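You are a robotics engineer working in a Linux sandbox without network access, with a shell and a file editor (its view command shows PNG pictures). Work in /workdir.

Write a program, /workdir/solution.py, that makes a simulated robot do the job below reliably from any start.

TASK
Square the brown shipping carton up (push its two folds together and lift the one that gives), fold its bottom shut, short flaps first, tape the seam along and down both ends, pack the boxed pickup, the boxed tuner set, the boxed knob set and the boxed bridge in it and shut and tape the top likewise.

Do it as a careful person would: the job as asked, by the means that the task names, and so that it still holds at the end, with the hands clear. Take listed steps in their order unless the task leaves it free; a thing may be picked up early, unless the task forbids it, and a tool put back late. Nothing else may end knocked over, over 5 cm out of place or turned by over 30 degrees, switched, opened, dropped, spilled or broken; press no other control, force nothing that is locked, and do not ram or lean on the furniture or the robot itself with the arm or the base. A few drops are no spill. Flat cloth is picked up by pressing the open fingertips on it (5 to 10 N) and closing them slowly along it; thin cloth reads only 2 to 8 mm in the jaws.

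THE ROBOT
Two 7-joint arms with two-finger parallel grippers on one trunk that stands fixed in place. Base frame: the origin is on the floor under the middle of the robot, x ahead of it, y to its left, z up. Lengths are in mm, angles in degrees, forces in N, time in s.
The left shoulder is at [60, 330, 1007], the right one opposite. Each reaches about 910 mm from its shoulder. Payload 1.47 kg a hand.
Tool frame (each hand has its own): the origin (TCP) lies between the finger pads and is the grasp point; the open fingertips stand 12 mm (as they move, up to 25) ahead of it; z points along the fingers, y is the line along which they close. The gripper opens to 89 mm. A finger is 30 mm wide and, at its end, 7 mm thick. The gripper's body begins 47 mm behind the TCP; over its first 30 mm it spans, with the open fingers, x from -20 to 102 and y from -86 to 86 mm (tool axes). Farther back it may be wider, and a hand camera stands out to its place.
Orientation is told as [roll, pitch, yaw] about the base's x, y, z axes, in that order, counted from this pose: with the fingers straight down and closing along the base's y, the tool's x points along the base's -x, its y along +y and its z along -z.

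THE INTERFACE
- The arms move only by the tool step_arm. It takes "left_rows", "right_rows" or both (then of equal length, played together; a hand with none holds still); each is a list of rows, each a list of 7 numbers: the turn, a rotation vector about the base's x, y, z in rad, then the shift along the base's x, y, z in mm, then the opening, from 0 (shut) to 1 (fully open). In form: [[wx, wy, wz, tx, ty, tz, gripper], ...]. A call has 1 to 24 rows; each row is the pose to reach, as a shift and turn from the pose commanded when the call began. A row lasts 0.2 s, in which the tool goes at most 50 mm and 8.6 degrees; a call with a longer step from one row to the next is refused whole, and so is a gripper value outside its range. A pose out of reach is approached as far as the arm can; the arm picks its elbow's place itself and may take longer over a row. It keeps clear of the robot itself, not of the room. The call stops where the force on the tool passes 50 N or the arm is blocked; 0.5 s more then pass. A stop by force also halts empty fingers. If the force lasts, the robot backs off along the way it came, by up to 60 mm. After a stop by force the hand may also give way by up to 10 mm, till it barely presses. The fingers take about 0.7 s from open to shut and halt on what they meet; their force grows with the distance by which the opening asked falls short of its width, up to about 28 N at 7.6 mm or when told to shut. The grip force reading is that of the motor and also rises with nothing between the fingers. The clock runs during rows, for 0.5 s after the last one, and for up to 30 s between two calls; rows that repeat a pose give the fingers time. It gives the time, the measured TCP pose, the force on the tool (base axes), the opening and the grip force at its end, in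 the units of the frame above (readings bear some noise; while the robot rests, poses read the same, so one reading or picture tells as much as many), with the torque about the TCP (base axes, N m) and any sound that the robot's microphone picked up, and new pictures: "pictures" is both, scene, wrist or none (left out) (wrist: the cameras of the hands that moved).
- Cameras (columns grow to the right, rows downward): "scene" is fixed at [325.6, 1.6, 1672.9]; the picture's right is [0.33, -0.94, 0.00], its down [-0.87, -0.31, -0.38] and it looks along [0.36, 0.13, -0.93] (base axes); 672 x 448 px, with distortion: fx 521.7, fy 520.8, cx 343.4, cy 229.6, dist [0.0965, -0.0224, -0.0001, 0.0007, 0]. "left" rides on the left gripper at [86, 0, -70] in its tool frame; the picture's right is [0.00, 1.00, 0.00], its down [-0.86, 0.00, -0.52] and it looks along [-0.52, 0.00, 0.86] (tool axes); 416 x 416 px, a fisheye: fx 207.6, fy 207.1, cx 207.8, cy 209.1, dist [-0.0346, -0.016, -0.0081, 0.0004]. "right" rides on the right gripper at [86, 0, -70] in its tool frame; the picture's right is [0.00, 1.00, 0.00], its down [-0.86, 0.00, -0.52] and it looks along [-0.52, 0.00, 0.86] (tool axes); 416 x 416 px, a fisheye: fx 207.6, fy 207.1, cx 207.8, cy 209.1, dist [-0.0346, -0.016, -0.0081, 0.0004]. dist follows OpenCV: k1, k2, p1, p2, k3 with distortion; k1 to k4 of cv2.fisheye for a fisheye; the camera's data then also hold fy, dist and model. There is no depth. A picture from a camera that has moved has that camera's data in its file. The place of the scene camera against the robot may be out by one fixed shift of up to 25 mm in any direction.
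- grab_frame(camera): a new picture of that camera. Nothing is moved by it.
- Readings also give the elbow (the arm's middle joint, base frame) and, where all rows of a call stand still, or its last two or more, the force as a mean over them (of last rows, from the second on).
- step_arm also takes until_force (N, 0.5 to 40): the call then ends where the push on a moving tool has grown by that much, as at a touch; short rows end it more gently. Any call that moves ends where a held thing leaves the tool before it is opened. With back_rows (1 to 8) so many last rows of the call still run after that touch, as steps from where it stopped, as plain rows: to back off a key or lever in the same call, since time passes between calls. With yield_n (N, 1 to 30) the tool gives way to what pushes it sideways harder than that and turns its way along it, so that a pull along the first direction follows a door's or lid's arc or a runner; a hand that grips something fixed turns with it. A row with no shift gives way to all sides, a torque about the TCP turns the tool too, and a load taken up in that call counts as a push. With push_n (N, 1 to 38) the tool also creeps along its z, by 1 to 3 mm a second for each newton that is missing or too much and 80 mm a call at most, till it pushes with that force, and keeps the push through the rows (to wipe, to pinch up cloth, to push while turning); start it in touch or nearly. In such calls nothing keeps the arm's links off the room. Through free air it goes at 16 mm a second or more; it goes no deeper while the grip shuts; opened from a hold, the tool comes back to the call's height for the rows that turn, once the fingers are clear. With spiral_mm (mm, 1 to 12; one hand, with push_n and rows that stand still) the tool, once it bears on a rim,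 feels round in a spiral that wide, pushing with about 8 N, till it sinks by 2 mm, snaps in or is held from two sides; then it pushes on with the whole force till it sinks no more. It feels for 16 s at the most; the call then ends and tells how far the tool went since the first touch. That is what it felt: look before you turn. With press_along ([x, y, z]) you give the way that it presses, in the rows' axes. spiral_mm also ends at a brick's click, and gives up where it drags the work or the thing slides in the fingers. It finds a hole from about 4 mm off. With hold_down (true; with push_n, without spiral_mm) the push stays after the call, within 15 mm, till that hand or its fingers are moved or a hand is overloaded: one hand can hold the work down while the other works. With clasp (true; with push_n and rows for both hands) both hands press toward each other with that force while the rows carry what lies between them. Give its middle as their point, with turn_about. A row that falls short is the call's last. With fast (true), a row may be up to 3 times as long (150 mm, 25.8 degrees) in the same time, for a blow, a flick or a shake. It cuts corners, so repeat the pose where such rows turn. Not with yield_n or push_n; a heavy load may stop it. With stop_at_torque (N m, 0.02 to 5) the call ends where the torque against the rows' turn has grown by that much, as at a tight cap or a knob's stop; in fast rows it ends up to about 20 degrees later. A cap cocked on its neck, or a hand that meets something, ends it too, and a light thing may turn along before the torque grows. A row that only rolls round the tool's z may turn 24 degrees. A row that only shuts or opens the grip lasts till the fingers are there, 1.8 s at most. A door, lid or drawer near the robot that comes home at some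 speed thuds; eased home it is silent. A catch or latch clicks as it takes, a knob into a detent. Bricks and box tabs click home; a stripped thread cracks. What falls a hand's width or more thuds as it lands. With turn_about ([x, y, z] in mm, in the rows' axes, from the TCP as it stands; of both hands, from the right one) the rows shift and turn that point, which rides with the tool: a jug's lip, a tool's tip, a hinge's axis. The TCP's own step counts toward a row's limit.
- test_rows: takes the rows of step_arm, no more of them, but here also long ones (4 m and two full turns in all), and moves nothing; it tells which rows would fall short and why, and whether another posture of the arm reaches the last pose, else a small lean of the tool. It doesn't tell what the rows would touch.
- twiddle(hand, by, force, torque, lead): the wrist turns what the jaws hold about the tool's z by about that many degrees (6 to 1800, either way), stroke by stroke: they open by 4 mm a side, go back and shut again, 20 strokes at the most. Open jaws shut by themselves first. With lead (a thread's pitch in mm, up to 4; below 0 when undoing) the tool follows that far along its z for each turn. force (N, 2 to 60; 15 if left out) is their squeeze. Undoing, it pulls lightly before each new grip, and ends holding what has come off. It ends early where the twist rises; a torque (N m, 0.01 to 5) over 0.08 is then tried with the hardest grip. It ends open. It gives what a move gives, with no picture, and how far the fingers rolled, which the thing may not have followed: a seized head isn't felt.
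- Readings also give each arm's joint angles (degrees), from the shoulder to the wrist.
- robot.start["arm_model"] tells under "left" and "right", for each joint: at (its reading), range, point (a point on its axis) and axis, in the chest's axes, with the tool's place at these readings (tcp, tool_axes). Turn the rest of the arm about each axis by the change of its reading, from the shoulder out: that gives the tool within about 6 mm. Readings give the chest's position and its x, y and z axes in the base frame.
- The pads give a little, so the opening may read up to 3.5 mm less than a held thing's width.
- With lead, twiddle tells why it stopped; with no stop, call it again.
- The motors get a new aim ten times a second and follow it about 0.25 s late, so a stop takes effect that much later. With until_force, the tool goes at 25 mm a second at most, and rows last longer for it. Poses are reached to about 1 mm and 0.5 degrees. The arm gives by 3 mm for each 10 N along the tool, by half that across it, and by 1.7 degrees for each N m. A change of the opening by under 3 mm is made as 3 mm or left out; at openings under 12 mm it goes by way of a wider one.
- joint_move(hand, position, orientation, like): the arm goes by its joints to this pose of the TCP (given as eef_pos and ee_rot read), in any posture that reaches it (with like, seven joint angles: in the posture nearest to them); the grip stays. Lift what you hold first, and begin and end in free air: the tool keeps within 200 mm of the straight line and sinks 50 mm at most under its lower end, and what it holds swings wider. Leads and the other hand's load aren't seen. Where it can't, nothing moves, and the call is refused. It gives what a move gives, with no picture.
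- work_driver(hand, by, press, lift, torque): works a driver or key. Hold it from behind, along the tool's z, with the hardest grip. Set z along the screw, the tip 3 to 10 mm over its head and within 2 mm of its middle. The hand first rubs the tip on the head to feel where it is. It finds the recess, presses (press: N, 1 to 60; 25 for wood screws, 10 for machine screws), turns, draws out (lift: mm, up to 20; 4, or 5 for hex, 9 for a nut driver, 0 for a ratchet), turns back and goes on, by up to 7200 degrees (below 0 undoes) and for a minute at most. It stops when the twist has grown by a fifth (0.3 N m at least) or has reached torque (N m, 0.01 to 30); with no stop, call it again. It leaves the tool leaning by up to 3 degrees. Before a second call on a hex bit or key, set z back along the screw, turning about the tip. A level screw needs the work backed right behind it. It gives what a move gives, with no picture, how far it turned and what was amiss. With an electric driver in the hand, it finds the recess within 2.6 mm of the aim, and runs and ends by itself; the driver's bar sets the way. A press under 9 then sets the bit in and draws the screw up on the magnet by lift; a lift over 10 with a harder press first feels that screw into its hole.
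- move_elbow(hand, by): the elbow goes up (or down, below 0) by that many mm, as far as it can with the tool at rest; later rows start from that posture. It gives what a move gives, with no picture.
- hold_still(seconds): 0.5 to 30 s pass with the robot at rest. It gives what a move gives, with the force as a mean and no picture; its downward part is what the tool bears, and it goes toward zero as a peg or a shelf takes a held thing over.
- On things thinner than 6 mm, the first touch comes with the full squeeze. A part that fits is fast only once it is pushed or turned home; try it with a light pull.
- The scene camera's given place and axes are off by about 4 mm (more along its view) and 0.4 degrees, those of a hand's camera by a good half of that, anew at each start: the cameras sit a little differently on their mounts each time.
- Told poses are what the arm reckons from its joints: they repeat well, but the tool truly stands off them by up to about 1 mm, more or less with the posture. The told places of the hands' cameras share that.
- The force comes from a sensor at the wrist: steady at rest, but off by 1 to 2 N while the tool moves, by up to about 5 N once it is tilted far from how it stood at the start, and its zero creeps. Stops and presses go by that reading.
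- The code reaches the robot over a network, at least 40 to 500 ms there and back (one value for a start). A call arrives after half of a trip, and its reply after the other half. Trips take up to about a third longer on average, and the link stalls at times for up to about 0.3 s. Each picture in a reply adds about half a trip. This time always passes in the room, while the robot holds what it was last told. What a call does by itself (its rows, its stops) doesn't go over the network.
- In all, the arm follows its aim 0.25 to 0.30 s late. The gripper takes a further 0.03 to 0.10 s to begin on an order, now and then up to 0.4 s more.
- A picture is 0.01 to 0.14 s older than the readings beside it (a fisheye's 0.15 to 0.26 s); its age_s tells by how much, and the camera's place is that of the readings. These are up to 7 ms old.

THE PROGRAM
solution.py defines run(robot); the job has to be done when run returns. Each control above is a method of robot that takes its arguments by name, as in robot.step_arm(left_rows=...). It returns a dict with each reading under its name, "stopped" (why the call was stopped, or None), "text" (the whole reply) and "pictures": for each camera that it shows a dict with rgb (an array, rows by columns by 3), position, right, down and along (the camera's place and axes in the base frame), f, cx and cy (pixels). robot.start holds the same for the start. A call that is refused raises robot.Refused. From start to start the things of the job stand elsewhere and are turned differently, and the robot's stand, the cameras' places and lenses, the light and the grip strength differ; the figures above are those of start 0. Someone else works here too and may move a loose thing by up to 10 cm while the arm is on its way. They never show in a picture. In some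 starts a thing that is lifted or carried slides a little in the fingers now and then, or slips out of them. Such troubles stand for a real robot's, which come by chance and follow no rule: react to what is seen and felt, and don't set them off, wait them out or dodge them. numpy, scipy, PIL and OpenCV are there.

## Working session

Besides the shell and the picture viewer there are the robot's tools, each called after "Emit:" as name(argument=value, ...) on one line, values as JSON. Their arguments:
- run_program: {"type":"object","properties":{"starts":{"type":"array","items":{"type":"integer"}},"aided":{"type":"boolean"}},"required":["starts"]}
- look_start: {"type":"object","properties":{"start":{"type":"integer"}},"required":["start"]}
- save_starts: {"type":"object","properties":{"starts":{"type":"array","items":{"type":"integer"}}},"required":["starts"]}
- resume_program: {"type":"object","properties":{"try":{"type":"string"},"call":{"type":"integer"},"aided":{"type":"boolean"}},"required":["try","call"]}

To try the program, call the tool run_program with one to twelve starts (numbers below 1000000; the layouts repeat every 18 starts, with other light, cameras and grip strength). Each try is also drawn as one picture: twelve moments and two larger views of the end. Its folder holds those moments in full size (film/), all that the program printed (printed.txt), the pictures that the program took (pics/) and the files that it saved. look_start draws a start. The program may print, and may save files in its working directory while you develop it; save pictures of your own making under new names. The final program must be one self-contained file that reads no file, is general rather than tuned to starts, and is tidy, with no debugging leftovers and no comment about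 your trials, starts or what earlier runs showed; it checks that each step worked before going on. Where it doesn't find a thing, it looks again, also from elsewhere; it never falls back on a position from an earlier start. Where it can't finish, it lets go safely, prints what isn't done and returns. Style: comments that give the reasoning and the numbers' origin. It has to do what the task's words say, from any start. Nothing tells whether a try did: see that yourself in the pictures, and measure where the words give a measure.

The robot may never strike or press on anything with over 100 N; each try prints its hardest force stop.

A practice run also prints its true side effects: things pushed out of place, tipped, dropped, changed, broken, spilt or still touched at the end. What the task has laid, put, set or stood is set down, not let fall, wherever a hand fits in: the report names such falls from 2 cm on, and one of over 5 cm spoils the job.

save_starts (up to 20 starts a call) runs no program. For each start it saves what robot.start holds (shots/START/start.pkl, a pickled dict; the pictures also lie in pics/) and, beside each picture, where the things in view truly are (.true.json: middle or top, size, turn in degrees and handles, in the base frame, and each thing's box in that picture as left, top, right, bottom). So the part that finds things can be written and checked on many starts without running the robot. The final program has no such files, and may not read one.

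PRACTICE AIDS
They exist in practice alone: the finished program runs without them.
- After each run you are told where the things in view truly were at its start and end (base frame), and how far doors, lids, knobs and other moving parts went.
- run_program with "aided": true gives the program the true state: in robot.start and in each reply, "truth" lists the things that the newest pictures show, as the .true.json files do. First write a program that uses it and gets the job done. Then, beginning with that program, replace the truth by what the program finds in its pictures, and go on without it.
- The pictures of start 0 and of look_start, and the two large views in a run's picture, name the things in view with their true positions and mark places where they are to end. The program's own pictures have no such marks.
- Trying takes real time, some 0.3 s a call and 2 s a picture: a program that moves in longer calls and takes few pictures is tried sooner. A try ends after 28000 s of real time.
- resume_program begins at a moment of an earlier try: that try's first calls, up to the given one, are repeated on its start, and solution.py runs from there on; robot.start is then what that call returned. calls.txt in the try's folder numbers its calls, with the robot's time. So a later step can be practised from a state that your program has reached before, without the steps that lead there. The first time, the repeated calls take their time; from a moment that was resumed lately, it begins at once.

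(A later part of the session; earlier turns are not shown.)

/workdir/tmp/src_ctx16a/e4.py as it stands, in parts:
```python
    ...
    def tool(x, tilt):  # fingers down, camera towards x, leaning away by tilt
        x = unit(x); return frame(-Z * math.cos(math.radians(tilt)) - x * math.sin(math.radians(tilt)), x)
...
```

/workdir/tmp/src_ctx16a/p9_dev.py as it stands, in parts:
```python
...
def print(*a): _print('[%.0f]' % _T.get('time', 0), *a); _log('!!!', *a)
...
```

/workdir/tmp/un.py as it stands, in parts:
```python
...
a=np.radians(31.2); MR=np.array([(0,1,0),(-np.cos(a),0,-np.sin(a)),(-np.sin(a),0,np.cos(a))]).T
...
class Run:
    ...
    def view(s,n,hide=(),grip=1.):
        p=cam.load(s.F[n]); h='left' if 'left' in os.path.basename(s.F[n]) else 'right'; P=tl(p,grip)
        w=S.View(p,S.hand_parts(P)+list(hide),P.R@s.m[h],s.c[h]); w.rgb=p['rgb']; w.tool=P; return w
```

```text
truly, at the start (base frame, mm): boxed pickup middle [654.0, 246.0, 758.0], turned -99.0 degrees; brown shipping carton inside top [552.0, 77.0, 818.0], turned -107.0 degrees; boxed tuner set middle [807.0, 145.0, 757.0], turned -100.0 degrees; boxed knob set middle [790.0, 12.0, 755.0], turned 32.0 degrees; boxed bridge middle [810.0, -154.0, 754.0], turned 130.0 degrees; brown shipping carton back bottom flap middle [465.0, -53.0, 751.0], turned to 0.0 degrees (shut 90.0, open 0.0); brown shipping carton back wall middle [550.0, -79.0, 751.0], turned to 178.0 degrees (shut 90.0, open 0.0); red tape gun middle [607.0, -288.0, 769.0], turned -1.0 degrees; brown shipping carton back top flap middle [635.0, -105.0, 751.0], turned to 0.0 degrees (shut 90.0, open 0.0); brown shipping carton left bottom flap middle [523.0, 118.0, 748.0], turned to 0.0 degrees (shut 90.0, open 0.0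); brown shipping carton front bottom flap middle [510.0, 91.0, 742.0], turned to 0.0 degrees (shut 90.0, open 0.0); brown shipping carton left wall middle [604.0, 93.0, 748.0], turned to 2.0 degrees (shut 90.0, open 0.0); brown shipping carton front top flap middle [680.0, 38.0, 742.0], turned to 0.0 degrees (shut 90.0, open 0.0); brown shipping carton left top flap middle [685.0, 68.0, 748.0], turned to 0.0 degrees (shut 90.0, open 0.0)
truly, at the end (base frame, mm): brown shipping carton middle [558.0, 117.0, 792.0], turned -6.0 degrees; brown shipping carton right top flap middle [620.0, 32.0, 839.0], turned to 89.8 degrees (shut 90.0, open 0.0); brown shipping carton back top flap middle [550.0, 2.0, 843.0], turned to 90.0 degrees (shut 90.0, open 0.0); brown shipping carton right wall middle [658.0, 29.0, 792.0], turned to 88.2 degrees (shut 90.0, open 0.0); brown shipping carton left top flap middle [484.0, 49.0, 839.0], turned to 89.7 degrees (shut 90.0, open 0.0); brown shipping carton left wall middle [446.0, 52.0, 792.0], turned to 88.2 degrees (shut 90.0, open 0.0); brown shipping carton front top flap middle [554.0, 79.0, 843.0], turned to 90.1 degrees (shut 90.0, open 0.0); brown shipping carton back wall middle [546.0, -36.0, 792.0], turned to 91.8 degrees (shut 90.0, open 0.0); red tape gun middle [609.0, -290.0, 769.0], turned 0.0 degrees; carton leaflet middle [1049.0, 59.0, 873.0], turned -90.0 degrees
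truly, parts that move: brown shipping carton back bottom flap turns from 90 (shut) to 0 (open) degrees: 0 at the start, -1.2 to 90.3 on the way, 90 at the end; brown shipping carton back wall turns from 90 (shut) to 0 (open) degrees: 178 at the start, 45 to 178 on the way, 91.8 at the end; brown shipping carton back top flap turns from 90 (shut) to 0 (open) degrees: 0 at the start, -0.9 to 90 on the way, 90 at the end; brown shipping carton left bottom flap turns from 90 (shut) to 0 (open) degrees: 0 at the start, 0 to 122.8 on the way, 89.7 at the end; brown shipping carton front bottom flap turns from 90 (shut) to 0 (open) degrees: 0 at the start, -1.5 to 90.3 on the way, 90 at the end; brown shipping carton left wall turns from 90 (shut) to 0 (open) degrees: 2 at the start, 2 to 135 on the way, 88.2 at the end; brown shipping carton front top flap turns from 90 (shut) to 0 (open) degrees: 0 at the start, 0 to 90.1 on the way, 90.1 at the end; brown shipping carton left top flap turns from 90 (shut) to 0 (open) degrees: 0 at the start, 0 to 107.6 on the way, 89.7 at the end

start 504: the program ran to its end; ended at 606 s after 355 calls; force stops 0; side effects: none; picture: runs/070_start504/film.png
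truly, at the start (base frame, mm): brown shipping carton middle [615.0, 120.0, 742.0], turned -90.0 degrees; boxed pickup middle [758.0, 323.0, 758.0], turned 79.0 degrees; brown shipping carton inside top [570.0, 120.0, 818.0], turned -90.0 degrees; boxed tuner set middle [822.0, 186.0, 757.0], turned -99.0 degrees; boxed knob set middle [638.0, 279.0, 755.0], turned 81.0 degrees; boxed bridge middle [824.0, -74.0, 754.0], turned 12.0 degrees; brown shipping carton left bottom flap middle [530.0, 150.0, 748.0], turned to 0.0 degrees (shut 90.0, open 0.0); brown shipping carton front bottom flap middle [526.0, 120.0, 742.0], turned to 0.0 degrees (shut 90.0, open 0.0); brown shipping carton back bottom flap middle [526.0, -30.0, 751.0], turned to 0.0 degrees (shut 90.0, open 0.0); brown shipping carton left wall middle [615.0, 150.0, 748.0], turned to 2.0 degrees (shut 90.0, open 0.0); brown shipping carton back wall middle [615.0, -30.0, 751.0], turned to 178.0 degrees (shut 90.0, open 0.0); red tape gun middle [613.0, -232.0, 769.0], turned 0.0 degrees; brown shipping carton left top flap middle [700.0, 150.0, 748.0], turned to 0.0 degrees (shut 90.0, open 0.0)
truly, at the end (base frame, mm): brown shipping carton middle [566.0, 131.0, 792.0], turned -7.0 degrees; brown shipping carton right top flap middle [626.0, 44.0, 839.0], turned to 90.0 degrees (shut 90.0, open 0.0); brown shipping carton back top flap middle [556.0, 16.0, 843.0], turned to 90.1 degrees (shut 90.0, open 0.0); brown shipping carton left top flap middle [490.0, 64.0, 839.0], turned to 90.0 degrees (shut 90.0, open 0.0); brown shipping carton right wall middle [664.0, 40.0, 792.0], turned to 88.0 degrees (shut 90.0, open 0.0); brown shipping carton left wall middle [452.0, 68.0, 792.0], turned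 to 88.0 degrees (shut 90.0, open 0.0); brown shipping carton front top flap middle [561.0, 93.0, 843.0], turned to 90.3 degrees (shut 90.0, open 0.0); brown shipping carton back wall middle [551.0, -22.0, 792.0], turned to 92.0 degrees (shut 90.0, open 0.0); red tape gun middle [612.0, -231.0, 769.0], turned 1.0 degrees; carton leaflet middle [1004.0, 30.0, 873.0], turned -90.0 degrees
truly, parts that move: brown shipping carton left bottom flap turns from 90 (shut) to 0 (open) degrees: 0 at the start, 0 to 122.3 on the way, 89.7 at the end; brown shipping carton front bottom flap turns from 90 (shut) to 0 (open) degrees: 0 at the start, -0.7 to 90.3 on the way, 90 at the end; brown shipping carton back bottom flap turns from 90 (shut) to 0 (open) degrees: 0 at the start, -0.5 to 90.3 on the way, 90 at the end; brown shipping carton left wall turns from 90 (shut) to 0 (open) degrees: 2 at the start, 2 to 135 on the way, 88 at the end; brown shipping carton back wall turns from 90 (shut) to 0 (open) degrees: 178 at the start, 45 to 178 on the way, 92 at the end; brown shipping carton left top flap turns from 90 (shut) to 0 (open) degrees: 0 at the start, 0 to 109 on the way, 90 at the end; brown shipping carton front top flap turns from 90 (shut) to 0 (open) degrees: 0 at the start, -1.5 to 90.3 on the way, 90.3 at the end; brown shipping carton back top flap turns from 90 (shut) to 0 (open) degrees: 0 at the start, -1.5 to 90.1 on the way, 90.1 at the end

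start 505: the program ran to its end; ended at 727 s after 350 calls; force stops 0; side effects: none; picture: runs/070_start505/film.png
truly, at the start (base frame, mm): boxed pickup middle [736.0, 195.0, 758.0], turned -135.0 degrees; brown shipping carton inside top [492.0, 23.0, 818.0], turned -114.0 degrees; boxed tuner set middle [604.0, 268.0, 757.0], turned -77.0 degrees; boxed knob set middle [732.0, 52.0, 755.0], turned 118.0 degrees; boxed bridge middle [710.0, -127.0, 754.0], turned -95.0 degrees; brown shipping carton back wall middle [471.0, -132.0, 751.0], turned to 178.0 degrees (shut 90.0, open 0.0); brown shipping carton back bottom flap middle [390.0, -95.0, 751.0], turned to 0.0 degrees (shut 90.0, open 0.0); brown shipping carton back top flap middle [552.0, -168.0, 751.0], turned to 0.0 degrees (shut 90.0, open 0.0); red tape gun middle [578.0, -278.0, 769.0], turned 1.0 degrees; brown shipping carton front bottom flap middle [452.0, 42.0, 742.0], turned to 0.0 degrees (shut 90.0, open 0.0); brown shipping carton left wall middle [545.0, 32.0, 748.0], turned to 2.0 degrees (shut 90.0, open 0.0); wound copper coil middle [605.0, 450.0, 746.0], turned -90.0 degrees; brown shipping carton left bottom flap middle [468.0, 67.0, 748.0], turned to 0.0 degrees (shut 90.0, open 0.0); brown shipping carton front top flap middle [614.0, -32.0, 742.0], turned to 0.0 degrees (shut 90.0, open 0.0); brown shipping carton left top flap middle [622.0, -3.0, 748.0], turned to 0.0 degrees (shut 90.0, open 0.0); flat ceramic magnet middle [655.0, 450.0, 743.0], turned -90.0 degrees
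truly, at the end (base frame, mm): brown shipping carton middle [511.0, 115.0, 792.0], turned -6.0 degrees; brown shipping carton right top flap middle [575.0, 30.0, 839.0], turned to 90.0 degrees (shut 90.0, open 0.0); brown shipping carton back top flap middle [506.0, -1.0, 843.0], turned to 90.3 degrees (shut 90.0, open 0.0); brown shipping carton right wall middle [613.0, 28.0, 792.0], turned to 87.5 degrees (shut 90.0, open 0.0); brown shipping carton left top flap middle [439.0, 46.0, 839.0], turned to 90.0 degrees (shut 90.0, open 0.0); brown shipping carton left wall middle [400.0, 48.0, 792.0], turned to 87.5 degrees (shut 90.0, open 0.0); brown shipping carton front top flap middle [507.0, 77.0, 843.0], turned to 90.3 degrees (shut 90.0, open 0.0); brown shipping carton back wall middle [502.0, -39.0, 792.0], turned to 92.5 degrees (shut 90.0, open 0.0); red tape gun middle [576.0, -278.0, 769.0], turned 2.0 degrees; carton leaflet middle [940.0, -26.0, 873.0], turned -86.0 degrees
truly, parts that move: brown shipping carton back wall turns from 90 (shut) to 0 (open) degrees: 178 at the start, 45 to 178 on the way, 92.5 at the end; brown shipping carton back bottom flap turns from 90 (shut) to 0 (open) degrees: 0 at the start, -0.4 to 90.3 on the way, 90 at the end; brown shipping carton back top flap turns from 90 (shut) to 0 (open) degrees: 0 at the start, -1.4 to 90.3 on the way, 90.3 at the end; brown shipping carton front bottom flap turns from 90 (shut) to 0 (open) degrees: 0 at the start, -0.9 to 90.3 on the way, 90 at the end; brown shipping carton left wall turns from 90 (shut) to 0 (open) degrees: 2 at the start, 2 to 135 on the way, 87.5 at the end; brown shipping carton left bottom flap turns from 90 (shut) to 0 (open) degrees: 0 at the start, 0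 to 124.8 on the way, 89.7 at the end; brown shipping carton front top flap turns from 90 (shut) to 0 (open) degrees: 0 at the start, -1.1 to 90.3 on the way, 90.3 at the end; brown shipping carton left top flap turns from 90 (shut) to 0 (open) degrees: 0 at the start, 0 to 109.4 on the way, 90 at the end

start 506: the program ran to its end; ended at 686 s after 343 calls; force stops 0; side effects: none; picture: runs/070_start506/film.png
truly, at the start (base frame, mm): boxed pickup middle [536.0, 107.0, 758.0], turned -160.0 degrees; brown shipping carton inside top [432.0, -124.0, 818.0], turned -82.0 degrees; boxed tuner set middle [686.0, 133.0, 757.0], turned -130.0 degrees; boxed knob set middle [726.0, -194.0, 755.0], turned 38.0 degrees; boxed bridge middle [756.0, -336.0, 754.0], turned -128.0 degrees; brown shipping carton back bottom flap middle [409.0, -279.0, 751.0], turned to 0.0 degrees (shut 90.0, open 0.0); brown shipping carton back wall middle [497.0, -266.0, 751.0], turned to 178.0 degrees (shut 90.0, open 0.0); red tape gun middle [528.0, -424.0, 769.0], turned -8.0 degrees; brown shipping carton back top flap middle [585.0, -254.0, 751.0], turned to 0.0 degrees (shut 90.0, open 0.0); brown shipping carton left bottom flap middle [388.0, -100.0, 748.0], turned to 0.0 degrees (shut 90.0, open 0.0); brown shipping carton left wall middle [472.0, -88.0, 748.0], turned to 2.0 degrees (shut 90.0, open 0.0); brown shipping carton front bottom flap middle [388.0, -130.0, 742.0], turned to 0.0 degrees (shut 90.0, open 0.0); brown shipping carton left top flap middle [556.0, -76.0, 748.0], turned to 0.0 degrees (shut 90.0, open 0.0); brown shipping carton front top flap middle [564.0, -106.0, 742.0], turned to 0.0 degrees (shut 90.0, open 0.0)
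truly, at the end (base frame, mm): brown shipping carton middle [532.0, -1.0, 792.0], turned -1.0 degrees; brown shipping carton right top flap middle [603.0, -79.0, 839.0], turned to 90.0 degrees (shut 90.0, open 0.0); brown shipping carton back top flap middle [536.0, -116.0, 843.0], turned to 90.3 degrees (shut 90.0, open 0.0); brown shipping carton left top flap middle [465.0, -75.0, 839.0], turned to 90.0 degrees (shut 90.0, open 0.0); brown shipping carton right wall middle [641.0, -79.0, 792.0], turned to 87.9 degrees (shut 90.0, open 0.0); brown shipping carton left wall middle [427.0, -76.0, 792.0], turned to 87.9 degrees (shut 90.0, open 0.0); brown shipping carton front top flap middle [532.0, -39.0, 843.0], turned to 90.3 degrees (shut 90.0, open 0.0); brown shipping carton back wall middle [536.0, -154.0, 792.0], turned to 92.1 degrees (shut 90.0, open 0.0); carton leaflet middle [951.0, -148.0, 873.0], turned -94.0 degrees; red tape gun middle [528.0, -423.0, 769.0], turned -6.0 degrees
truly, parts that move: brown shipping carton back bottom flap turns from 90 (shut) to 0 (open) degrees: 0 at the start, -1.5 to 90.3 on the way, 90 at the end; brown shipping carton back wall turns from 90 (shut) to 0 (open) degrees: 178 at the start, 45 to 178 on the way, 92.1 at the end; brown shipping carton back top flap turns from 90 (shut) to 0 (open) degrees: 0 at the start, -1.1 to 90.3 on the way, 90.3 at the end; brown shipping carton left bottom flap turns from 90 (shut) to 0 (open) degrees: 0 at the start, 0 to 123.5 on the way, 89.7 at the end; brown shipping carton left wall turns from 90 (shut) to 0 (open) degrees: 2 at the start, 2 to 135 on the way, 87.9 at the end; brown shipping carton front bottom flap turns from 90 (shut) to 0 (open) degrees: 0 at the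 start, -1.5 to 90.3 on the way, 90 at the end; brown shipping carton left top flap turns from 90 (shut) to 0 (open) degrees: 0 at the start, 0 to 109.2 on the way, 90 at the end; brown shipping carton front top flap turns from 90 (shut) to 0 (open) degrees: 0 at the start, -1.5 to 90.3 on the way, 90.3 at the end

start 507: the program ran to its end; ended at 617 s after 350 calls; force stops 0; side effects: none; picture: runs/070_start507/film.png
truly, at the start (base frame, mm): boxed pickup middle [625.0, 246.0, 758.0], turned -153.0 degrees; brown shipping carton inside top [365.0, 166.0, 818.0], turned -102.0 degrees; boxed tuner set middle [688.0, 113.0, 757.0], turned 88.0 degrees; boxed knob set middle [555.0, -67.0, 755.0], turned 111.0 degrees; boxed bridge middle [694.0, -188.0, 754.0], turned -118.0 degrees; brown shipping carton back top flap middle [466.0, -8.0, 751.0], turned to 0.0 degrees (shut 90.0, open 0.0); red tape gun middle [396.0, -257.0, 769.0], turned -4.0 degrees; brown shipping carton back wall middle [379.0, 11.0, 751.0], turned to 178.0 degrees (shut 90.0, open 0.0); brown shipping carton left wall middle [415.0, 187.0, 748.0], turned to 2.0 degrees (shut 90.0, open 0.0); brown shipping carton left top flap middle [498.0, 169.0, 748.0], turned to 0.0 degrees (shut 90.0, open 0.0); brown shipping carton left bottom flap middle [332.0, 204.0, 748.0], turned to 0.0 degrees (shut 90.0, open 0.0); brown shipping carton front top flap middle [496.0, 139.0, 742.0], turned to 0.0 degrees (shut 90.0, open 0.0); brown shipping carton front bottom flap middle [322.0, 175.0, 742.0], turned to 0.0 degrees (shut 90.0, open 0.0); brown shipping carton back bottom flap middle [292.0, 29.0, 751.0], turned to 0.0 degrees (shut 90.0, open 0.0); wound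 copper coil middle [505.0, 450.0, 746.0], turned -90.0 degrees; flat ceramic magnet middle [555.0, 450.0, 743.0], turned -90.0 degrees
truly, at the end (base frame, mm): brown shipping carton middle [508.0, 147.0, 792.0], turned -7.0 degrees; brown shipping carton right top flap middle [571.0, 61.0, 839.0], turned to 89.9 degrees (shut 90.0, open 0.0); brown shipping carton back top flap middle [501.0, 31.0, 843.0], turned to 90.2 degrees (shut 90.0, open 0.0); brown shipping carton left top flap middle [435.0, 79.0, 839.0], turned to 89.9 degrees (shut 90.0, open 0.0); brown shipping carton right wall middle [609.0, 58.0, 792.0], turned to 87.6 degrees (shut 90.0, open 0.0); brown shipping carton left wall middle [396.0, 82.0, 792.0], turned to 87.6 degrees (shut 90.0, open 0.0); brown shipping carton front top flap middle [504.0, 109.0, 843.0], turned to 90.2 degrees (shut 90.0, open 0.0); brown shipping carton back wall middle [497.0, -7.0, 792.0], turned to 92.4 degrees (shut 90.0, open 0.0); carton leaflet middle [853.0, 94.0, 873.0], turned -90.0 degrees; red tape gun middle [395.0, -257.0, 769.0], turned -4.0 degrees
truly, parts that move: brown shipping carton back top flap turns from 90 (shut) to 0 (open) degrees: 0 at the start, -1.1 to 90.3 on the way, 90.2 at the end; brown shipping carton back wall turns from 90 (shut) to 0 (open) degrees: 178 at the start, 45 to 178 on the way, 92.4 at the end; brown shipping carton left wall turns from 90 (shut) to 0 (open) degrees: 2 at the start, 2 to 135 on the way, 87.6 at the end; brown shipping carton left top flap turns from 90 (shut) to 0 (open) degrees: 0 at the start, 0 to 108.2 on the way, 89.9 at the end; brown shipping carton left bottom flap turns from 90 (shut) to 0 (open) degrees: 0 at the start, 0 to 124.3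 on the way, 89.7 at the end; brown shipping carton front top flap turns from 90 (shut) to 0 (open) degrees: 0 at the start, -1.3 to 90.2 on the way, 90.2 at the end; brown shipping carton front bottom flap turns from 90 (shut) to 0 (open) degrees: 0 at the start, -1.5 to 90.3 on the way, 90 at the end; brown shipping carton back bottom flap turns from 90 (shut) to 0 (open) degrees: 0 at the start, -0.9 to 90.3 on the way, 90 at the end
Trying to pack the tuner set: the tuner set left the left hand.

start 508: the program ran to its end; ended at 687 s after 353 calls; force stops 0; side effects: none; picture: runs/070_start508/film.png
truly, at the start (base frame, mm): boxed pickup middle [758.0, 165.0, 758.0], turned -164.0 degrees; brown shipping carton inside top [613.0, 30.0, 818.0], turned 98.0 degrees; boxed tuner set middle [781.0, -78.0, 757.0], turned -122.0 degrees; boxed knob set middle [564.0, -168.0, 755.0], turned 90.0 degrees; boxed bridge middle [670.0, -233.0, 754.0], turned -12.0 degrees; brown shipping carton back top flap middle [460.0, 159.0, 751.0], turned to 0.0 degrees (shut 90.0, open 0.0); brown shipping carton back wall middle [548.0, 172.0, 751.0], turned to 178.0 degrees (shut 90.0, open 0.0); brown shipping carton front top flap middle [481.0, 11.0, 742.0], turned to 0.0 degrees (shut 90.0, open 0.0); brown shipping carton back bottom flap middle [636.0, 184.0, 751.0], turned to 0.0 degrees (shut 90.0, open 0.0); brown shipping carton left top flap middle [489.0, -19.0, 748.0], turned to 0.0 degrees (shut 90.0, open 0.0); brown shipping carton left wall middle [573.0, -6.0, 748.0], turned to 2.0 degrees (shut 90.0, open 0.0); wound copper coil middle [655.0, 350.0, 746.0], turned -90.0 degrees; brown shipping carton front bottom flap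 middle [657.0, 36.0, 742.0], turned to 0.0 degrees (shut 90.0, open 0.0); red tape gun middle [585.0, -388.0, 769.0], turned -4.0 degrees; brown shipping carton left bottom flap middle [657.0, 6.0, 748.0], turned to 0.0 degrees (shut 90.0, open 0.0); flat ceramic magnet middle [705.0, 350.0, 743.0], turned -90.0 degrees
truly, at the end (base frame, mm): brown shipping carton middle [494.0, -40.0, 792.0], turned 173.0 degrees; brown shipping carton left top flap middle [568.0, 27.0, 839.0], turned to 89.9 degrees (shut 90.0, open 0.0); brown shipping carton front top flap middle [499.0, -2.0, 843.0], turned to 90.2 degrees (shut 90.0, open 0.0); brown shipping carton left wall middle [606.0, 25.0, 792.0], turned to 87.5 degrees (shut 90.0, open 0.0); brown shipping carton right top flap middle [432.0, 46.0, 839.0], turned to 89.9 degrees (shut 90.0, open 0.0); brown shipping carton right wall middle [394.0, 49.0, 792.0], turned to 87.5 degrees (shut 90.0, open 0.0); brown shipping carton back top flap middle [501.0, 75.0, 843.0], turned to 90.3 degrees (shut 90.0, open 0.0); brown shipping carton back wall middle [506.0, 113.0, 792.0], turned to 92.5 degrees (shut 90.0, open 0.0); carton leaflet middle [965.0, -81.0, 873.0], turned -84.0 degrees; red tape gun middle [583.0, -386.0, 769.0], turned -4.0 degrees; wound copper coil middle [655.0, 350.0, 746.0], turned -90.0 degrees
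truly, parts that move: brown shipping carton back top flap turns from 90 (shut) to 0 (open) degrees: 0 at the start, 0 to 90.3 on the way, 90.3 at the end; brown shipping carton back wall turns from 90 (shut) to 0 (open) degrees: 178 at the start, 45 to 178 on the way, 92.5 at the end; brown shipping carton front top flap turns from 90 (shut) to 0 (open) degrees: 0 at the start, -1.5 to 90.3 on the way, 90.2 at the end; brown shipping carton back bottom flap turns from 90 (shut) to 0 (open) degrees: 0 at the start, -0.6 to 90.3 on the way, 90 at the end; brown shipping carton left top flap turns from 90 (shut) to 0 (open) degrees: 0 at the start, 0 to 110.4 on the way, 89.9 at the end; brown shipping carton left wall turns from 90 (shut) to 0 (open) degrees: 2 at the start, 2 to 135 on the way, 87.5 at the end; brown shipping carton front bottom flap turns from 90 (shut) to 0 (open) degrees: 0 at the start, -0.5 to 90.3 on the way, 90 at the end; brown shipping carton left bottom flap turns from 90 (shut) to 0 (open) degrees: 0 at the start, 0 to 122.4 on the way, 89.7 at the end

start 509: the program ran to its end; ended at 371 s after 203 calls; force stops 0; side effects: none; picture: runs/070_start509/film.png
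truly, at the start (base frame, mm): boxed pickup middle [675.0, 104.0, 758.0], turned 0.0 degrees; brown shipping carton inside top [528.0, -73.0, 818.0], turned -86.0 degrees; boxed tuner set middle [840.0, -34.0, 757.0], turned -145.0 degrees; boxed knob set middle [818.0, -161.0, 755.0], turned -90.0 degrees; boxed bridge middle [804.0, -281.0, 754.0], turned -61.0 degrees; brown shipping carton back bottom flap middle [495.0, -225.0, 751.0], turned to 0.0 degrees (shut 90.0, open 0.0); brown shipping carton back wall middle [584.0, -219.0, 751.0], turned to 178.0 degrees (shut 90.0, open 0.0); brown shipping carton back top flap middle [672.0, -212.0, 751.0], turned to 0.0 degrees (shut 90.0, open 0.0); brown shipping carton front bottom flap middle [484.0, -76.0, 742.0], turned to 0.0 degrees (shut 90.0, open 0.0); brown shipping carton left bottom flap middle [486.0, -45.0, 748.0], turned to 0.0 degrees (shut 90.0, open 0.0); brown shipping carton left wall middle [570.0, -39.0, 748.0], turned to 2.0 degrees (shut 90.0, open 0.0); red tape gun middle [659.0, -426.0, 769.0], turned -3.0 degrees; brown shipping carton front top flap middle [661.0, -63.0, 742.0], turned to 0.0 degrees (shut 90.0, open 0.0); brown shipping carton left top flap middle [655.0, -33.0, 748.0], turned to 0.0 degrees (shut 90.0, open 0.0); wound copper coil middle [705.0, 300.0, 746.0], turned -90.0 degrees
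truly, at the end (base frame, mm): brown shipping carton middle [557.0, 21.0, 792.0], turned -9.0 degrees; boxed pickup middle [492.0, -51.0, 765.0], turned 6.0 degrees; brown shipping carton inside top [545.0, -55.0, 748.0], turned -9.0 degrees; boxed tuner set middle [898.0, -50.0, 757.0], turned -146.0 degrees; boxed knob set middle [818.0, -161.0, 755.0], turned -90.0 degrees; boxed bridge middle [804.0, -281.0, 754.0], turned -61.0 degrees; brown shipping carton back top flap middle [538.0, -132.0, 881.0], turned to -0.4 degrees (shut 90.0, open 0.0); brown shipping carton front top flap middle [556.0, 20.0, 881.0], turned to 1.5 degrees (shut 90.0, open 0.0); brown shipping carton left top flap middle [442.0, -39.0, 877.0], turned to 0.0 degrees (shut 90.0, open 0.0); brown shipping carton right top flap middle [652.0, -72.0, 877.0], turned to 0.8 degrees (shut 90.0, open 0.0); brown shipping carton back wall middle [538.0, -132.0, 792.0], turned to 92.1 degrees (shut 90.0, open 0.0); brown shipping carton left wall middle [442.0, -39.0, 792.0], turned to 87.9 degrees (shut 90.0, open 0.0); brown shipping carton right wall middle [653.0, -72.0, 792.0], turned to 87.9 degrees (shut 90.0, open 0.0); brown shipping carton back bottom flap middle [544.0, -94.0, 742.0], turned to 90.2 degrees (shut 90.0, open 0.0); brown shipping carton left bottom flap middle [480.0, -43.0, 746.0], turned to 89.9 degrees (shut 90.0, open 0.0); brown shipping carton right bottom flap middle [615.0, -67.0, 746.0], turned to 89.9 degrees (shut 90.0, open 0.0)
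truly, parts that move: brown shipping carton back bottom flap turns from 90 (shut) to 0 (open) degrees: 0 at the start, -1 to 90.3 on the way, 90.2 at the end; brown shipping carton back wall turns from 90 (shut) to 0 (open) degrees: 178 at the start, 45 to 178 on the way, 92.1 at the end; brown shipping carton back top flap turns from 90 (shut) to 0 (open) degrees: 0 at the start, -0.5 to 1.8 on the way, -0.4 at the end; brown shipping carton front bottom flap turns from 90 (shut) to 0 (open) degrees: 0 at the start, -0.8 to 90.3 on the way, 90.2 at the end; brown shipping carton left bottom flap turns from 90 (shut) to 0 (open) degrees: 0 at the start, 0 to 121.9 on the way, 89.9 at the end; brown shipping carton left wall turns from 90 (shut) to 0 (open) degrees: 2 at the start, 2 to 135 on the way, 87.9 at the end; brown shipping carton front top flap turns from 90 (shut) to 0 (open) degrees: 0 at the start, 0 to 2.5 on the way, 1.5 at the end; brown shipping carton left top flap turns from 90 (shut) to 0 (open) degrees: 0 at the start, 0 to 0 on the way, 0 at the end
Trying to pack the tuner set: the left hand does not feel the surface where it was seen.
Trying to pack the tuner set: no hand gets at it.
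Trying to pack the tuner set: no hand gets at it.
Trying to pack the tuner set: no hand gets at it.
Trying to pack the tuner set: no hand gets at it.
Trying to pack the tuner set: no hand gets at it.
Trying to pack the tuner set: no hand gets at it.
Trying to pack the tuner set: no hand gets at it.
Stopped: eight tries to pack the tuner set failed. Not done: pack the tuner set; pack the knob set; pack the bridge; fold the short top flaps; fold the long top flaps; tape the top; put the gun back.

start 510: the program ran to its end; ended at 855 s after 379 calls; force stops 0; side effects: none; picture: runs/070_start510/film.png
truly, at the start (base frame, mm): boxed pickup middle [739.0, 90.0, 758.0], turned -115.0 degrees; brown shipping carton inside top [494.0, -46.0, 818.0], turned -94.0 degrees; boxed tuner set middle [725.0, -37.0, 757.0], turned 146.0 degrees; boxed knob set middle [533.0, 135.0, 755.0], turned 20.0 degrees; boxed bridge middle [752.0, -172.0, 754.0], turned 93.0 degrees; brown shipping carton back wall middle [527.0, -199.0, 751.0], turned to 178.0 degrees (shut 90.0, open 0.0); brown shipping carton back bottom flap middle [439.0, -192.0, 751.0], turned to 0.0 degrees (shut 90.0, open 0.0); red tape gun middle [518.0, -377.0, 769.0], turned 5.0 degrees; brown shipping carton back top flap middle [616.0, -206.0, 751.0], turned to 0.0 degrees (shut 90.0, open 0.0); brown shipping carton front bottom flap middle [450.0, -43.0, 742.0], turned to 0.0 degrees (shut 90.0, open 0.0); brown shipping carton left wall middle [541.0, -19.0, 748.0], turned to 2.0 degrees (shut 90.0, open 0.0); brown shipping carton front top flap middle [627.0, -56.0, 742.0], turned to 0.0 degrees (shut 90.0, open 0.0); brown shipping carton left bottom flap middle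 [456.0, -13.0, 748.0], turned to 0.0 degrees (shut 90.0, open 0.0); brown shipping carton left top flap middle [626.0, -26.0, 748.0], turned to 0.0 degrees (shut 90.0, open 0.0); wound copper coil middle [605.0, 350.0, 746.0], turned -90.0 degrees; flat ceramic magnet middle [655.0, 350.0, 743.0], turned -90.0 degrees
truly, at the end (base frame, mm): brown shipping carton middle [499.0, 53.0, 792.0], turned -13.0 degrees; brown shipping carton right top flap middle [552.0, -40.0, 839.0], turned to 89.9 degrees (shut 90.0, open 0.0); brown shipping carton back top flap middle [480.0, -61.0, 843.0], turned to 90.2 degrees (shut 90.0, open 0.0); brown shipping carton right wall middle [590.0, -47.0, 792.0], turned to 87.6 degrees (shut 90.0, open 0.0); brown shipping carton left top flap middle [419.0, -6.0, 839.0], turned to 89.9 degrees (shut 90.0, open 0.0); brown shipping carton left wall middle [381.0, 0.0, 792.0], turned to 87.6 degrees (shut 90.0, open 0.0); brown shipping carton front top flap middle [491.0, 15.0, 843.0], turned to 90.2 degrees (shut 90.0, open 0.0); brown shipping carton back wall middle [471.0, -99.0, 792.0], turned to 92.4 degrees (shut 90.0, open 0.0); red tape gun middle [519.0, -377.0, 769.0], turned 6.0 degrees; carton leaflet middle [935.0, -130.0, 873.0], turned -85.0 degrees
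truly, parts that move: brown shipping carton back wall turns from 90 (shut) to 0 (open) degrees: 178 at the start, 45 to 178 on the way, 92.4 at the end; brown shipping carton back bottom flap turns from 90 (shut) to 0 (open) degrees: 0 at the start, -1.2 to 90.3 on the way, 90 at the end; brown shipping carton back top flap turns from 90 (shut) to 0 (open) degrees: 0 at the start, -1.4 to 90.3 on the way, 90.2 at the end; brown shipping carton front bottom flap turns from 90 (shut) to 0 (open) degrees: 0 at the start, -1.5 to 90.3 on the way, 90 at the end; brown shipping carton left wall turns from 90 (shut) to 0 (open) degrees: 2 at the start, 2 to 135 on the way, 87.6 at the end; brown shipping carton front top flap turns from 90 (shut) to 0 (open) degrees: 0 at the start, -1.5 to 90.2 on the way, 90.2 at the end; brown shipping carton left bottom flap turns from 90 (shut) to 0 (open) degrees: 0 at the start, 0 to 122.2 on the way, 89.7 at the end; brown shipping carton left top flap turns from 90 (shut) to 0 (open) degrees: 0 at the start, 0 to 110.3 on the way, 89.9 at the end
Trying to pack the tuner set: the tuner set left the right hand.

start 511: the program ran to its end; ended at 671 s after 392 calls; force stops 0; side effects: none; picture: runs/070_start511/film.png
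truly, at the start (base frame, mm): boxed pickup middle [728.0, 149.0, 758.0], turned 144.0 degrees; brown shipping carton inside top [545.0, -64.0, 818.0], turned -119.0 degrees; boxed tuner set middle [787.0, -5.0, 757.0], turned 30.0 degrees; boxed knob set middle [779.0, -137.0, 755.0], turned 73.0 degrees; boxed bridge middle [783.0, -263.0, 754.0], turned 0.0 degrees; brown shipping carton back top flap middle [589.0, -260.0, 751.0], turned to 0.0 degrees (shut 90.0, open 0.0); brown shipping carton back wall middle [512.0, -217.0, 751.0], turned to 178.0 degrees (shut 90.0, open 0.0); red tape gun middle [665.0, -390.0, 769.0], turned 5.0 degrees; brown shipping carton front top flap middle [662.0, -128.0, 742.0], turned to 0.0 degrees (shut 90.0, open 0.0); brown shipping carton left top flap middle [673.0, -100.0, 748.0], turned to 0.0 degrees (shut 90.0, open 0.0); brown shipping carton back bottom flap middle [434.0, -174.0, 751.0], turned to 0.0 degrees (shut 90.0, open 0.0); brown shipping carton left wall middle [599.0, -59.0, 748.0], turned to 2.0 degrees (shut 90.0, open 0.0); brown shipping carton front bottom flap middle [506.0, -42.0, 742.0], turned to 0.0 degrees (shut 90.0, open 0.0); brown shipping carton left bottom flap middle [524.0, -18.0, 748.0], turned to 0.0 degrees (shut 90.0, open 0.0); carton leaflet middle [972.0, -55.0, 873.0], turned -90.0 degrees
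truly, at the end (base frame, mm): brown shipping carton middle [508.0, 118.0, 792.0], turned -6.0 degrees; brown shipping carton right top flap middle [570.0, 33.0, 839.0], turned to 90.0 degrees (shut 90.0, open 0.0); brown shipping carton back top flap middle [501.0, 3.0, 843.0], turned to 90.3 degrees (shut 90.0, open 0.0); brown shipping carton right wall middle [609.0, 30.0, 792.0], turned to 87.7 degrees (shut 90.0, open 0.0); brown shipping carton left top flap middle [434.0, 50.0, 839.0], turned to 90.0 degrees (shut 90.0, open 0.0); brown shipping carton left wall middle [396.0, 53.0, 792.0], turned to 87.7 degrees (shut 90.0, open 0.0); brown shipping carton front top flap middle [504.0, 80.0, 843.0], turned to 90.3 degrees (shut 90.0, open 0.0); brown shipping carton back wall middle [497.0, -35.0, 792.0], turned to 92.3 degrees (shut 90.0, open 0.0); carton leaflet middle [972.0, -55.0, 873.0], turned -90.0 degrees; red tape gun middle [666.0, -389.0, 769.0], turned 7.0 degrees; wound copper coil middle [655.0, 350.0, 746.0], turned -90.0 degrees
truly, parts that move: brown shipping carton back top flap turns from 90 (shut) to 0 (open) degrees: 0 at the start, -1 to 90.3 on the way, 90.3 at the end; brown shipping carton back wall turns from 90 (shut) to 0 (open) degrees: 178 at the start, 45 to 178 on the way, 92.3 at the end; brown shipping carton front top flap turns from 90 (shut) to 0 (open) degrees: 0 at the start, -0.2 to 90.3 on the way, 90.3 at the end; brown shipping carton left top flap turns from 90 (shut) to 0 (open) degrees: 0 at the start, 0 to 109.9 on the way, 90 at the end; brown shipping carton back bottom flap turns from 90 (shut) to 0 (open) degrees: 0 at the start, -0.5 to 90.3 on the way, 90 at the end; brown shipping carton left wall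 turns from 90 (shut) to 0 (open) degrees: 2 at the start, 2 to 135 on the way, 87.7 at the end; brown shipping carton front bottom flap turns from 90 (shut) to 0 (open) degrees: 0 at the start, -0.6 to 90.3 on the way, 90 at the end; brown shipping carton left bottom flap turns from 90 (shut) to 0 (open) degrees: 0 at the start, 0 to 122.7 on the way, 89.7 at the end
Trying to pack the tuner set: the tuner set is no longer where it was.
```

View /workdir/runs/070_start509/film.png

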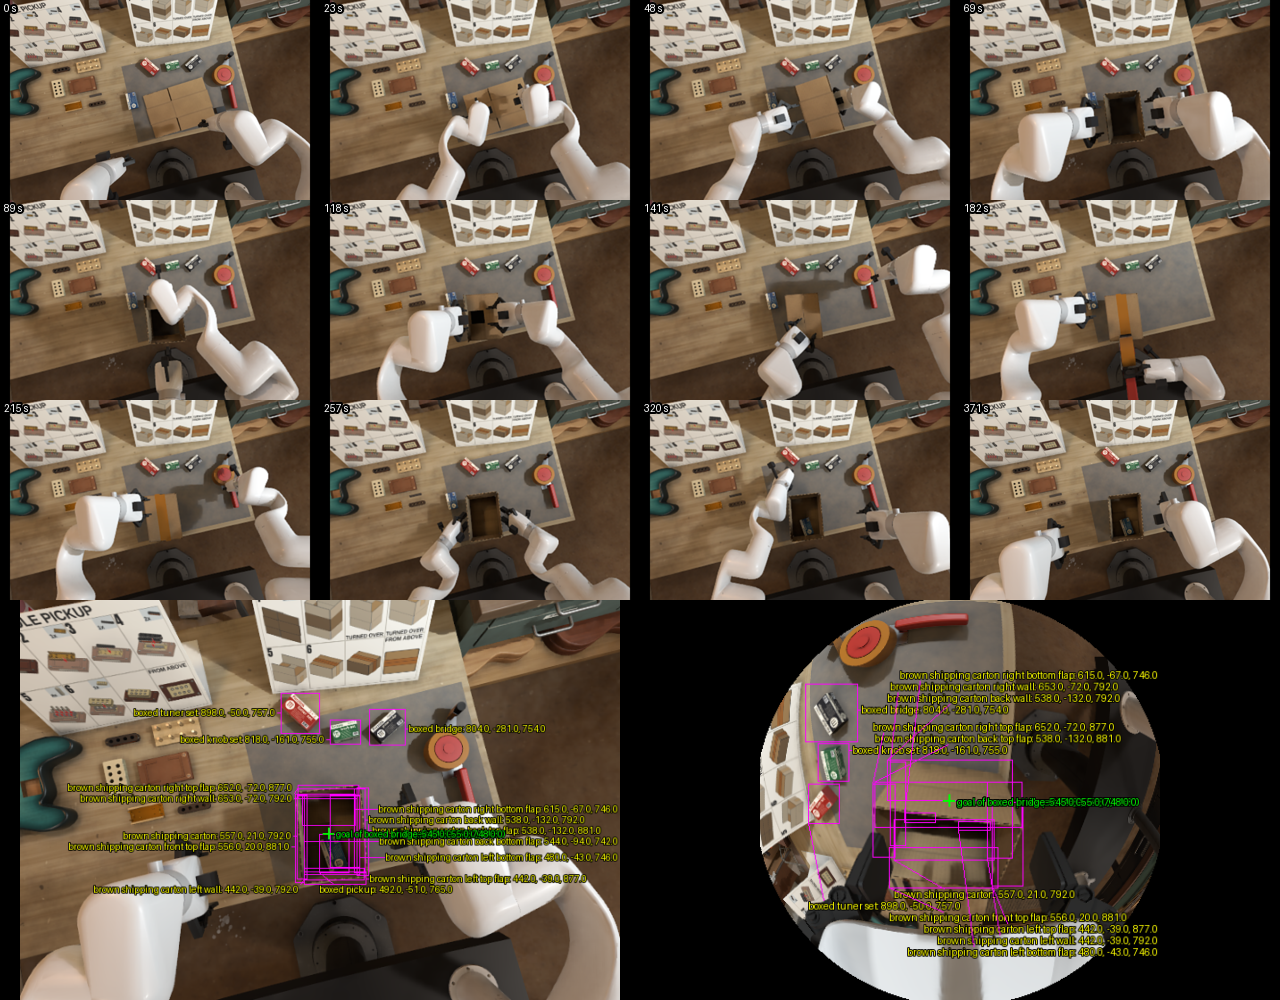

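```bash
cd /workdir; tail -75 runs/070_start509/calls.txt | cut -c1-200 | head -50; cat tmp/un.py; cat tmp/audit.py; ls runs/070_start509 runs/070_start509/pics | tail -50 | tr '\n' ' '
```

```text
129 233.0 s grab_frame
130 236.7 s step_arm
131 238.4 s step_arm
132 243.5 s step_arm
133 245.0 s step_arm
134 246.7 s step_arm
135 250.0 s step_arm
136 251.7 s step_arm
137 257.1 s step_arm
138 258.6 s step_arm
139 261.1 s step_arm
140 262.5 s step_arm
141 265.5 s step_arm
142 265.6 s grab_frame
143 265.8 s grab_frame
144 268.0 s step_arm
145 271.1 s step_arm
146 273.1 s step_arm
147 273.2 s grab_frame
148 275.4 s step_arm
149 275.5 s grab_frame
150 276.7 s step_arm
151 278.5 s step_arm
152 280.3 s step_arm
153 283.1 s step_arm
154 285.0 s step_arm
155 285.1 s grab_frame
156 285.3 s grab_frame
157 286.9 s step_arm
158 292.9 s step_arm
159 294.5 s step_arm
160 297.5 s step_arm
161 298.5 s step_arm
162 299.8 s step_arm
163 300.8 s step_arm
164 303.7 s step_arm
165 303.8 s grab_frame
166 304.0 s grab_frame
167 307.4 s step_arm
168 308.8 s step_arm
169 308.9 s grab_frame
170 310.4 s step_arm
171 310.7 s grab_frame
172 311.9 s step_arm
173 314.6 s step_arm
174 316.2 s step_arm
175 317.1 s step_arm
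176 317.9 s step_arm
177 318.8 s step_arm
178 320.2 s step_arm
"""views from unaided runs"""
import sys; sys.path.insert(0,'/workdir/tmp')
from ev import *
import cam, warnings; warnings.simplefilter('ignore')
a=np.radians(31.2); MR=np.array([(0,1,0),(-np.cos(a),0,-np.sin(a)),(-np.sin(a),0,np.cos(a))]).T
def tl(p,grip=1.):
    R=np.column_stack([p[k] for k in ('right','down','along')])@MR.T
    return S.Pose(p['position']-R@(86,0,-70),R,grip)
class Run:
    def __init__(s,r):
        s.d=glob.glob('/workdir/runs/%s*'%r)[0]
        s.F={int(os.path.basename(f).split('_')[0]):f for f in glob.glob(s.d+'/pics/*.png') if 'scene' not in f}
        s.F=dict(sorted(s.F.items())); s.m={}; s.c={}
        for h in S.HANDS:
            p=next(p for p in (cam.load(f) for n,f in s.F.items() if h in os.path.basename(f)) if np.linalg.norm(np.abs(tl(p).p)-(520,200,1060))<4); P=tl(p)
            f,_=S.fit([S.View(p)],S.hand_strokes(),P,(9,9,9,0,0,0),step=1.5); s.m[h]=(P.p-f.p)@P.R
            s.c[h]=S.mat_colour(S.View(p,S.hand_parts(P),P.R@s.m[h]))
    def view(s,n,hide=(),grip=1.):
        p=cam.load(s.F[n]); h='left' if 'left' in os.path.basename(s.F[n]) else 'right'; P=tl(p,grip)
        w=S.View(p,S.hand_parts(P)+list(hide),P.R@s.m[h],s.c[h]); w.rgb=p['rgb']; w.tool=P; return w
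"""Montage per run: bottom seam, bottom ends, packed contents, top seam, top ends."""
import sys,glob,json,numpy as np
from PIL import Image, ImageDraw
rows=[]
for d in sorted(sum((glob.glob('/workdir/runs/%s*'%r) for r in sys.argv[1:]),[])):
    P=[]
    for f in sorted(glob.glob(d+'/pics/*.json'), key=lambda f:int(f.split('/')[-1].split('_')[0])):
        if 'scene' in f or 'true' in f: continue
        j=json.load(open(f)); P.append((f[:-5]+'.png',np.array(j['position']),np.array(j['along'])))
    def far(z): return [i for i,(f,p,a) in enumerate(P) if abs(p[2]-z)<2 and abs(a[2]+0.86)<0.02 and a[0]<-0.15 and abs(a[1])>0.2]
    b,t=far(866+52.75+60+70),far(792.75+52.75+60+70)
    row=[]
    for idx in (b,t):
        if idx:
            i=idx[-1]; row+= [P[i-1][0],P[i][0],P[min(i+1,len(P)-1)][0]]
    # packed contents: the last look from both sides before the short top flaps are folded
    looks=[i for i,(f,p,a) in enumerate(P) if b and i>b[-1] and abs(p[2]-(792.75+215+70*0.906-86*0.4226))<3]
    first=[i for i in looks if i>b[-1]+8]
    if first: row.insert(3,P[first[0]][0])
    print(d,b,t,len(P))
    rows.append((d,row))
W=Image.new('RGB',(230*7,230*len(rows)))
for j,(d,r) in enumerate(rows):
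    for i,f in enumerate(r): W.paste(Image.open(f).crop((68,40,348,320)).resize((230,230)),(230*i,230*j))
    ImageDraw.Draw(W).text((2,230*j+2),d.split('/')[-1],fill='yellow')
W.save('tmp/a.png')
173_right.json 173_right.png 178_left.json 178_left.png 180_left.json 180_left.png 186_left.json 186_left.png 187_right.json 187_right.png 198_left.json 198_left.png 199_right.json 199_right.png 202_left.json 202_left.png 204_left.json 204_left.png 215_left.json 215_left.png 216_right.json 216_right.png 218_left.json 218_left.png 219_right.json 219_right.png 222_left.json 222_left.png 223_right.json 223_right.png 225_left.json 225_left.png 226_right.json 226_right.png 228_left.json 228_left.png 229_right.json 229_right.png 232_left.json 232_left.png 233_right.json 233_right.png 235_left.json 235_left.png 236_right.json 236_right.png 238_left.json 238_left.png 239_right.json 239_right.png 
```

```bash
cd /workdir && sed -n 167,190p runs/070_start509/calls.txt; ls runs/070_start509/film; cat > tmp/t92.py <<'EOF'
from un import *
r=Run('070_start509')
ims=[]
for n in (199,202,204,215):
    w=r.view(n); print(n,w.tool.p.round(),w.tool.R[:,2].round(2),w.tool.R[:,0].round(2)); ims.append(Image.fromarray(w.rgb))
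W=Image.new('RGB',(416*4,416))
for i,m in enumerate(ims): W.paste(m,(416*i,0))
W.save('tmp/a.png')
EOF
./py tmp/t92.py; cat py
```

```text
167 307.4 s step_arm
168 308.8 s step_arm
169 308.9 s grab_frame
170 310.4 s step_arm
171 310.7 s grab_frame
172 311.9 s step_arm
173 314.6 s step_arm
174 316.2 s step_arm
175 317.1 s step_arm
176 317.9 s step_arm
177 318.8 s step_arm
178 320.2 s step_arm
179 321.8 s step_arm
180 325.9 s step_arm
181 326.0 s grab_frame
182 326.2 s grab_frame
183 332.9 s step_arm
184 333.0 s grab_frame
185 333.1 s grab_frame
186 339.2 s step_arm
187 339.3 s grab_frame
188 339.5 s grab_frame
189 345.4 s step_arm
190 345.5 s grab_frame
00_0s.png
01_23s.png
02_48s.png
03_69s.png
04_89s.png
05_118s.png
06_141s.png
07_182s.png
08_215s.png
09_257s.png
10_320s.png
11_371s.png
199 [ 467. -271. 1023.] [ 0.03  0.34 -0.94] [-0.1  -0.94 -0.34]
202 [824. -28. 888.] [ 0.64 -0.3  -0.71] [0.75 0.43 0.5 ]
204 [824. -28. 835.] [ 0.64 -0.3  -0.71] [0.75 0.43 0.5 ]
215 [ 520.  199. 1059.] [ 0.   -0.01 -1.  ] [ 0.    1.   -0.01]
#!/bin/bash
cd /workdir; PYTHONPATH=/workdir:$PYTHONPATH OMP_NUM_THREADS=1 OPENBLAS_NUM_THREADS=1 python3 "$@"
```

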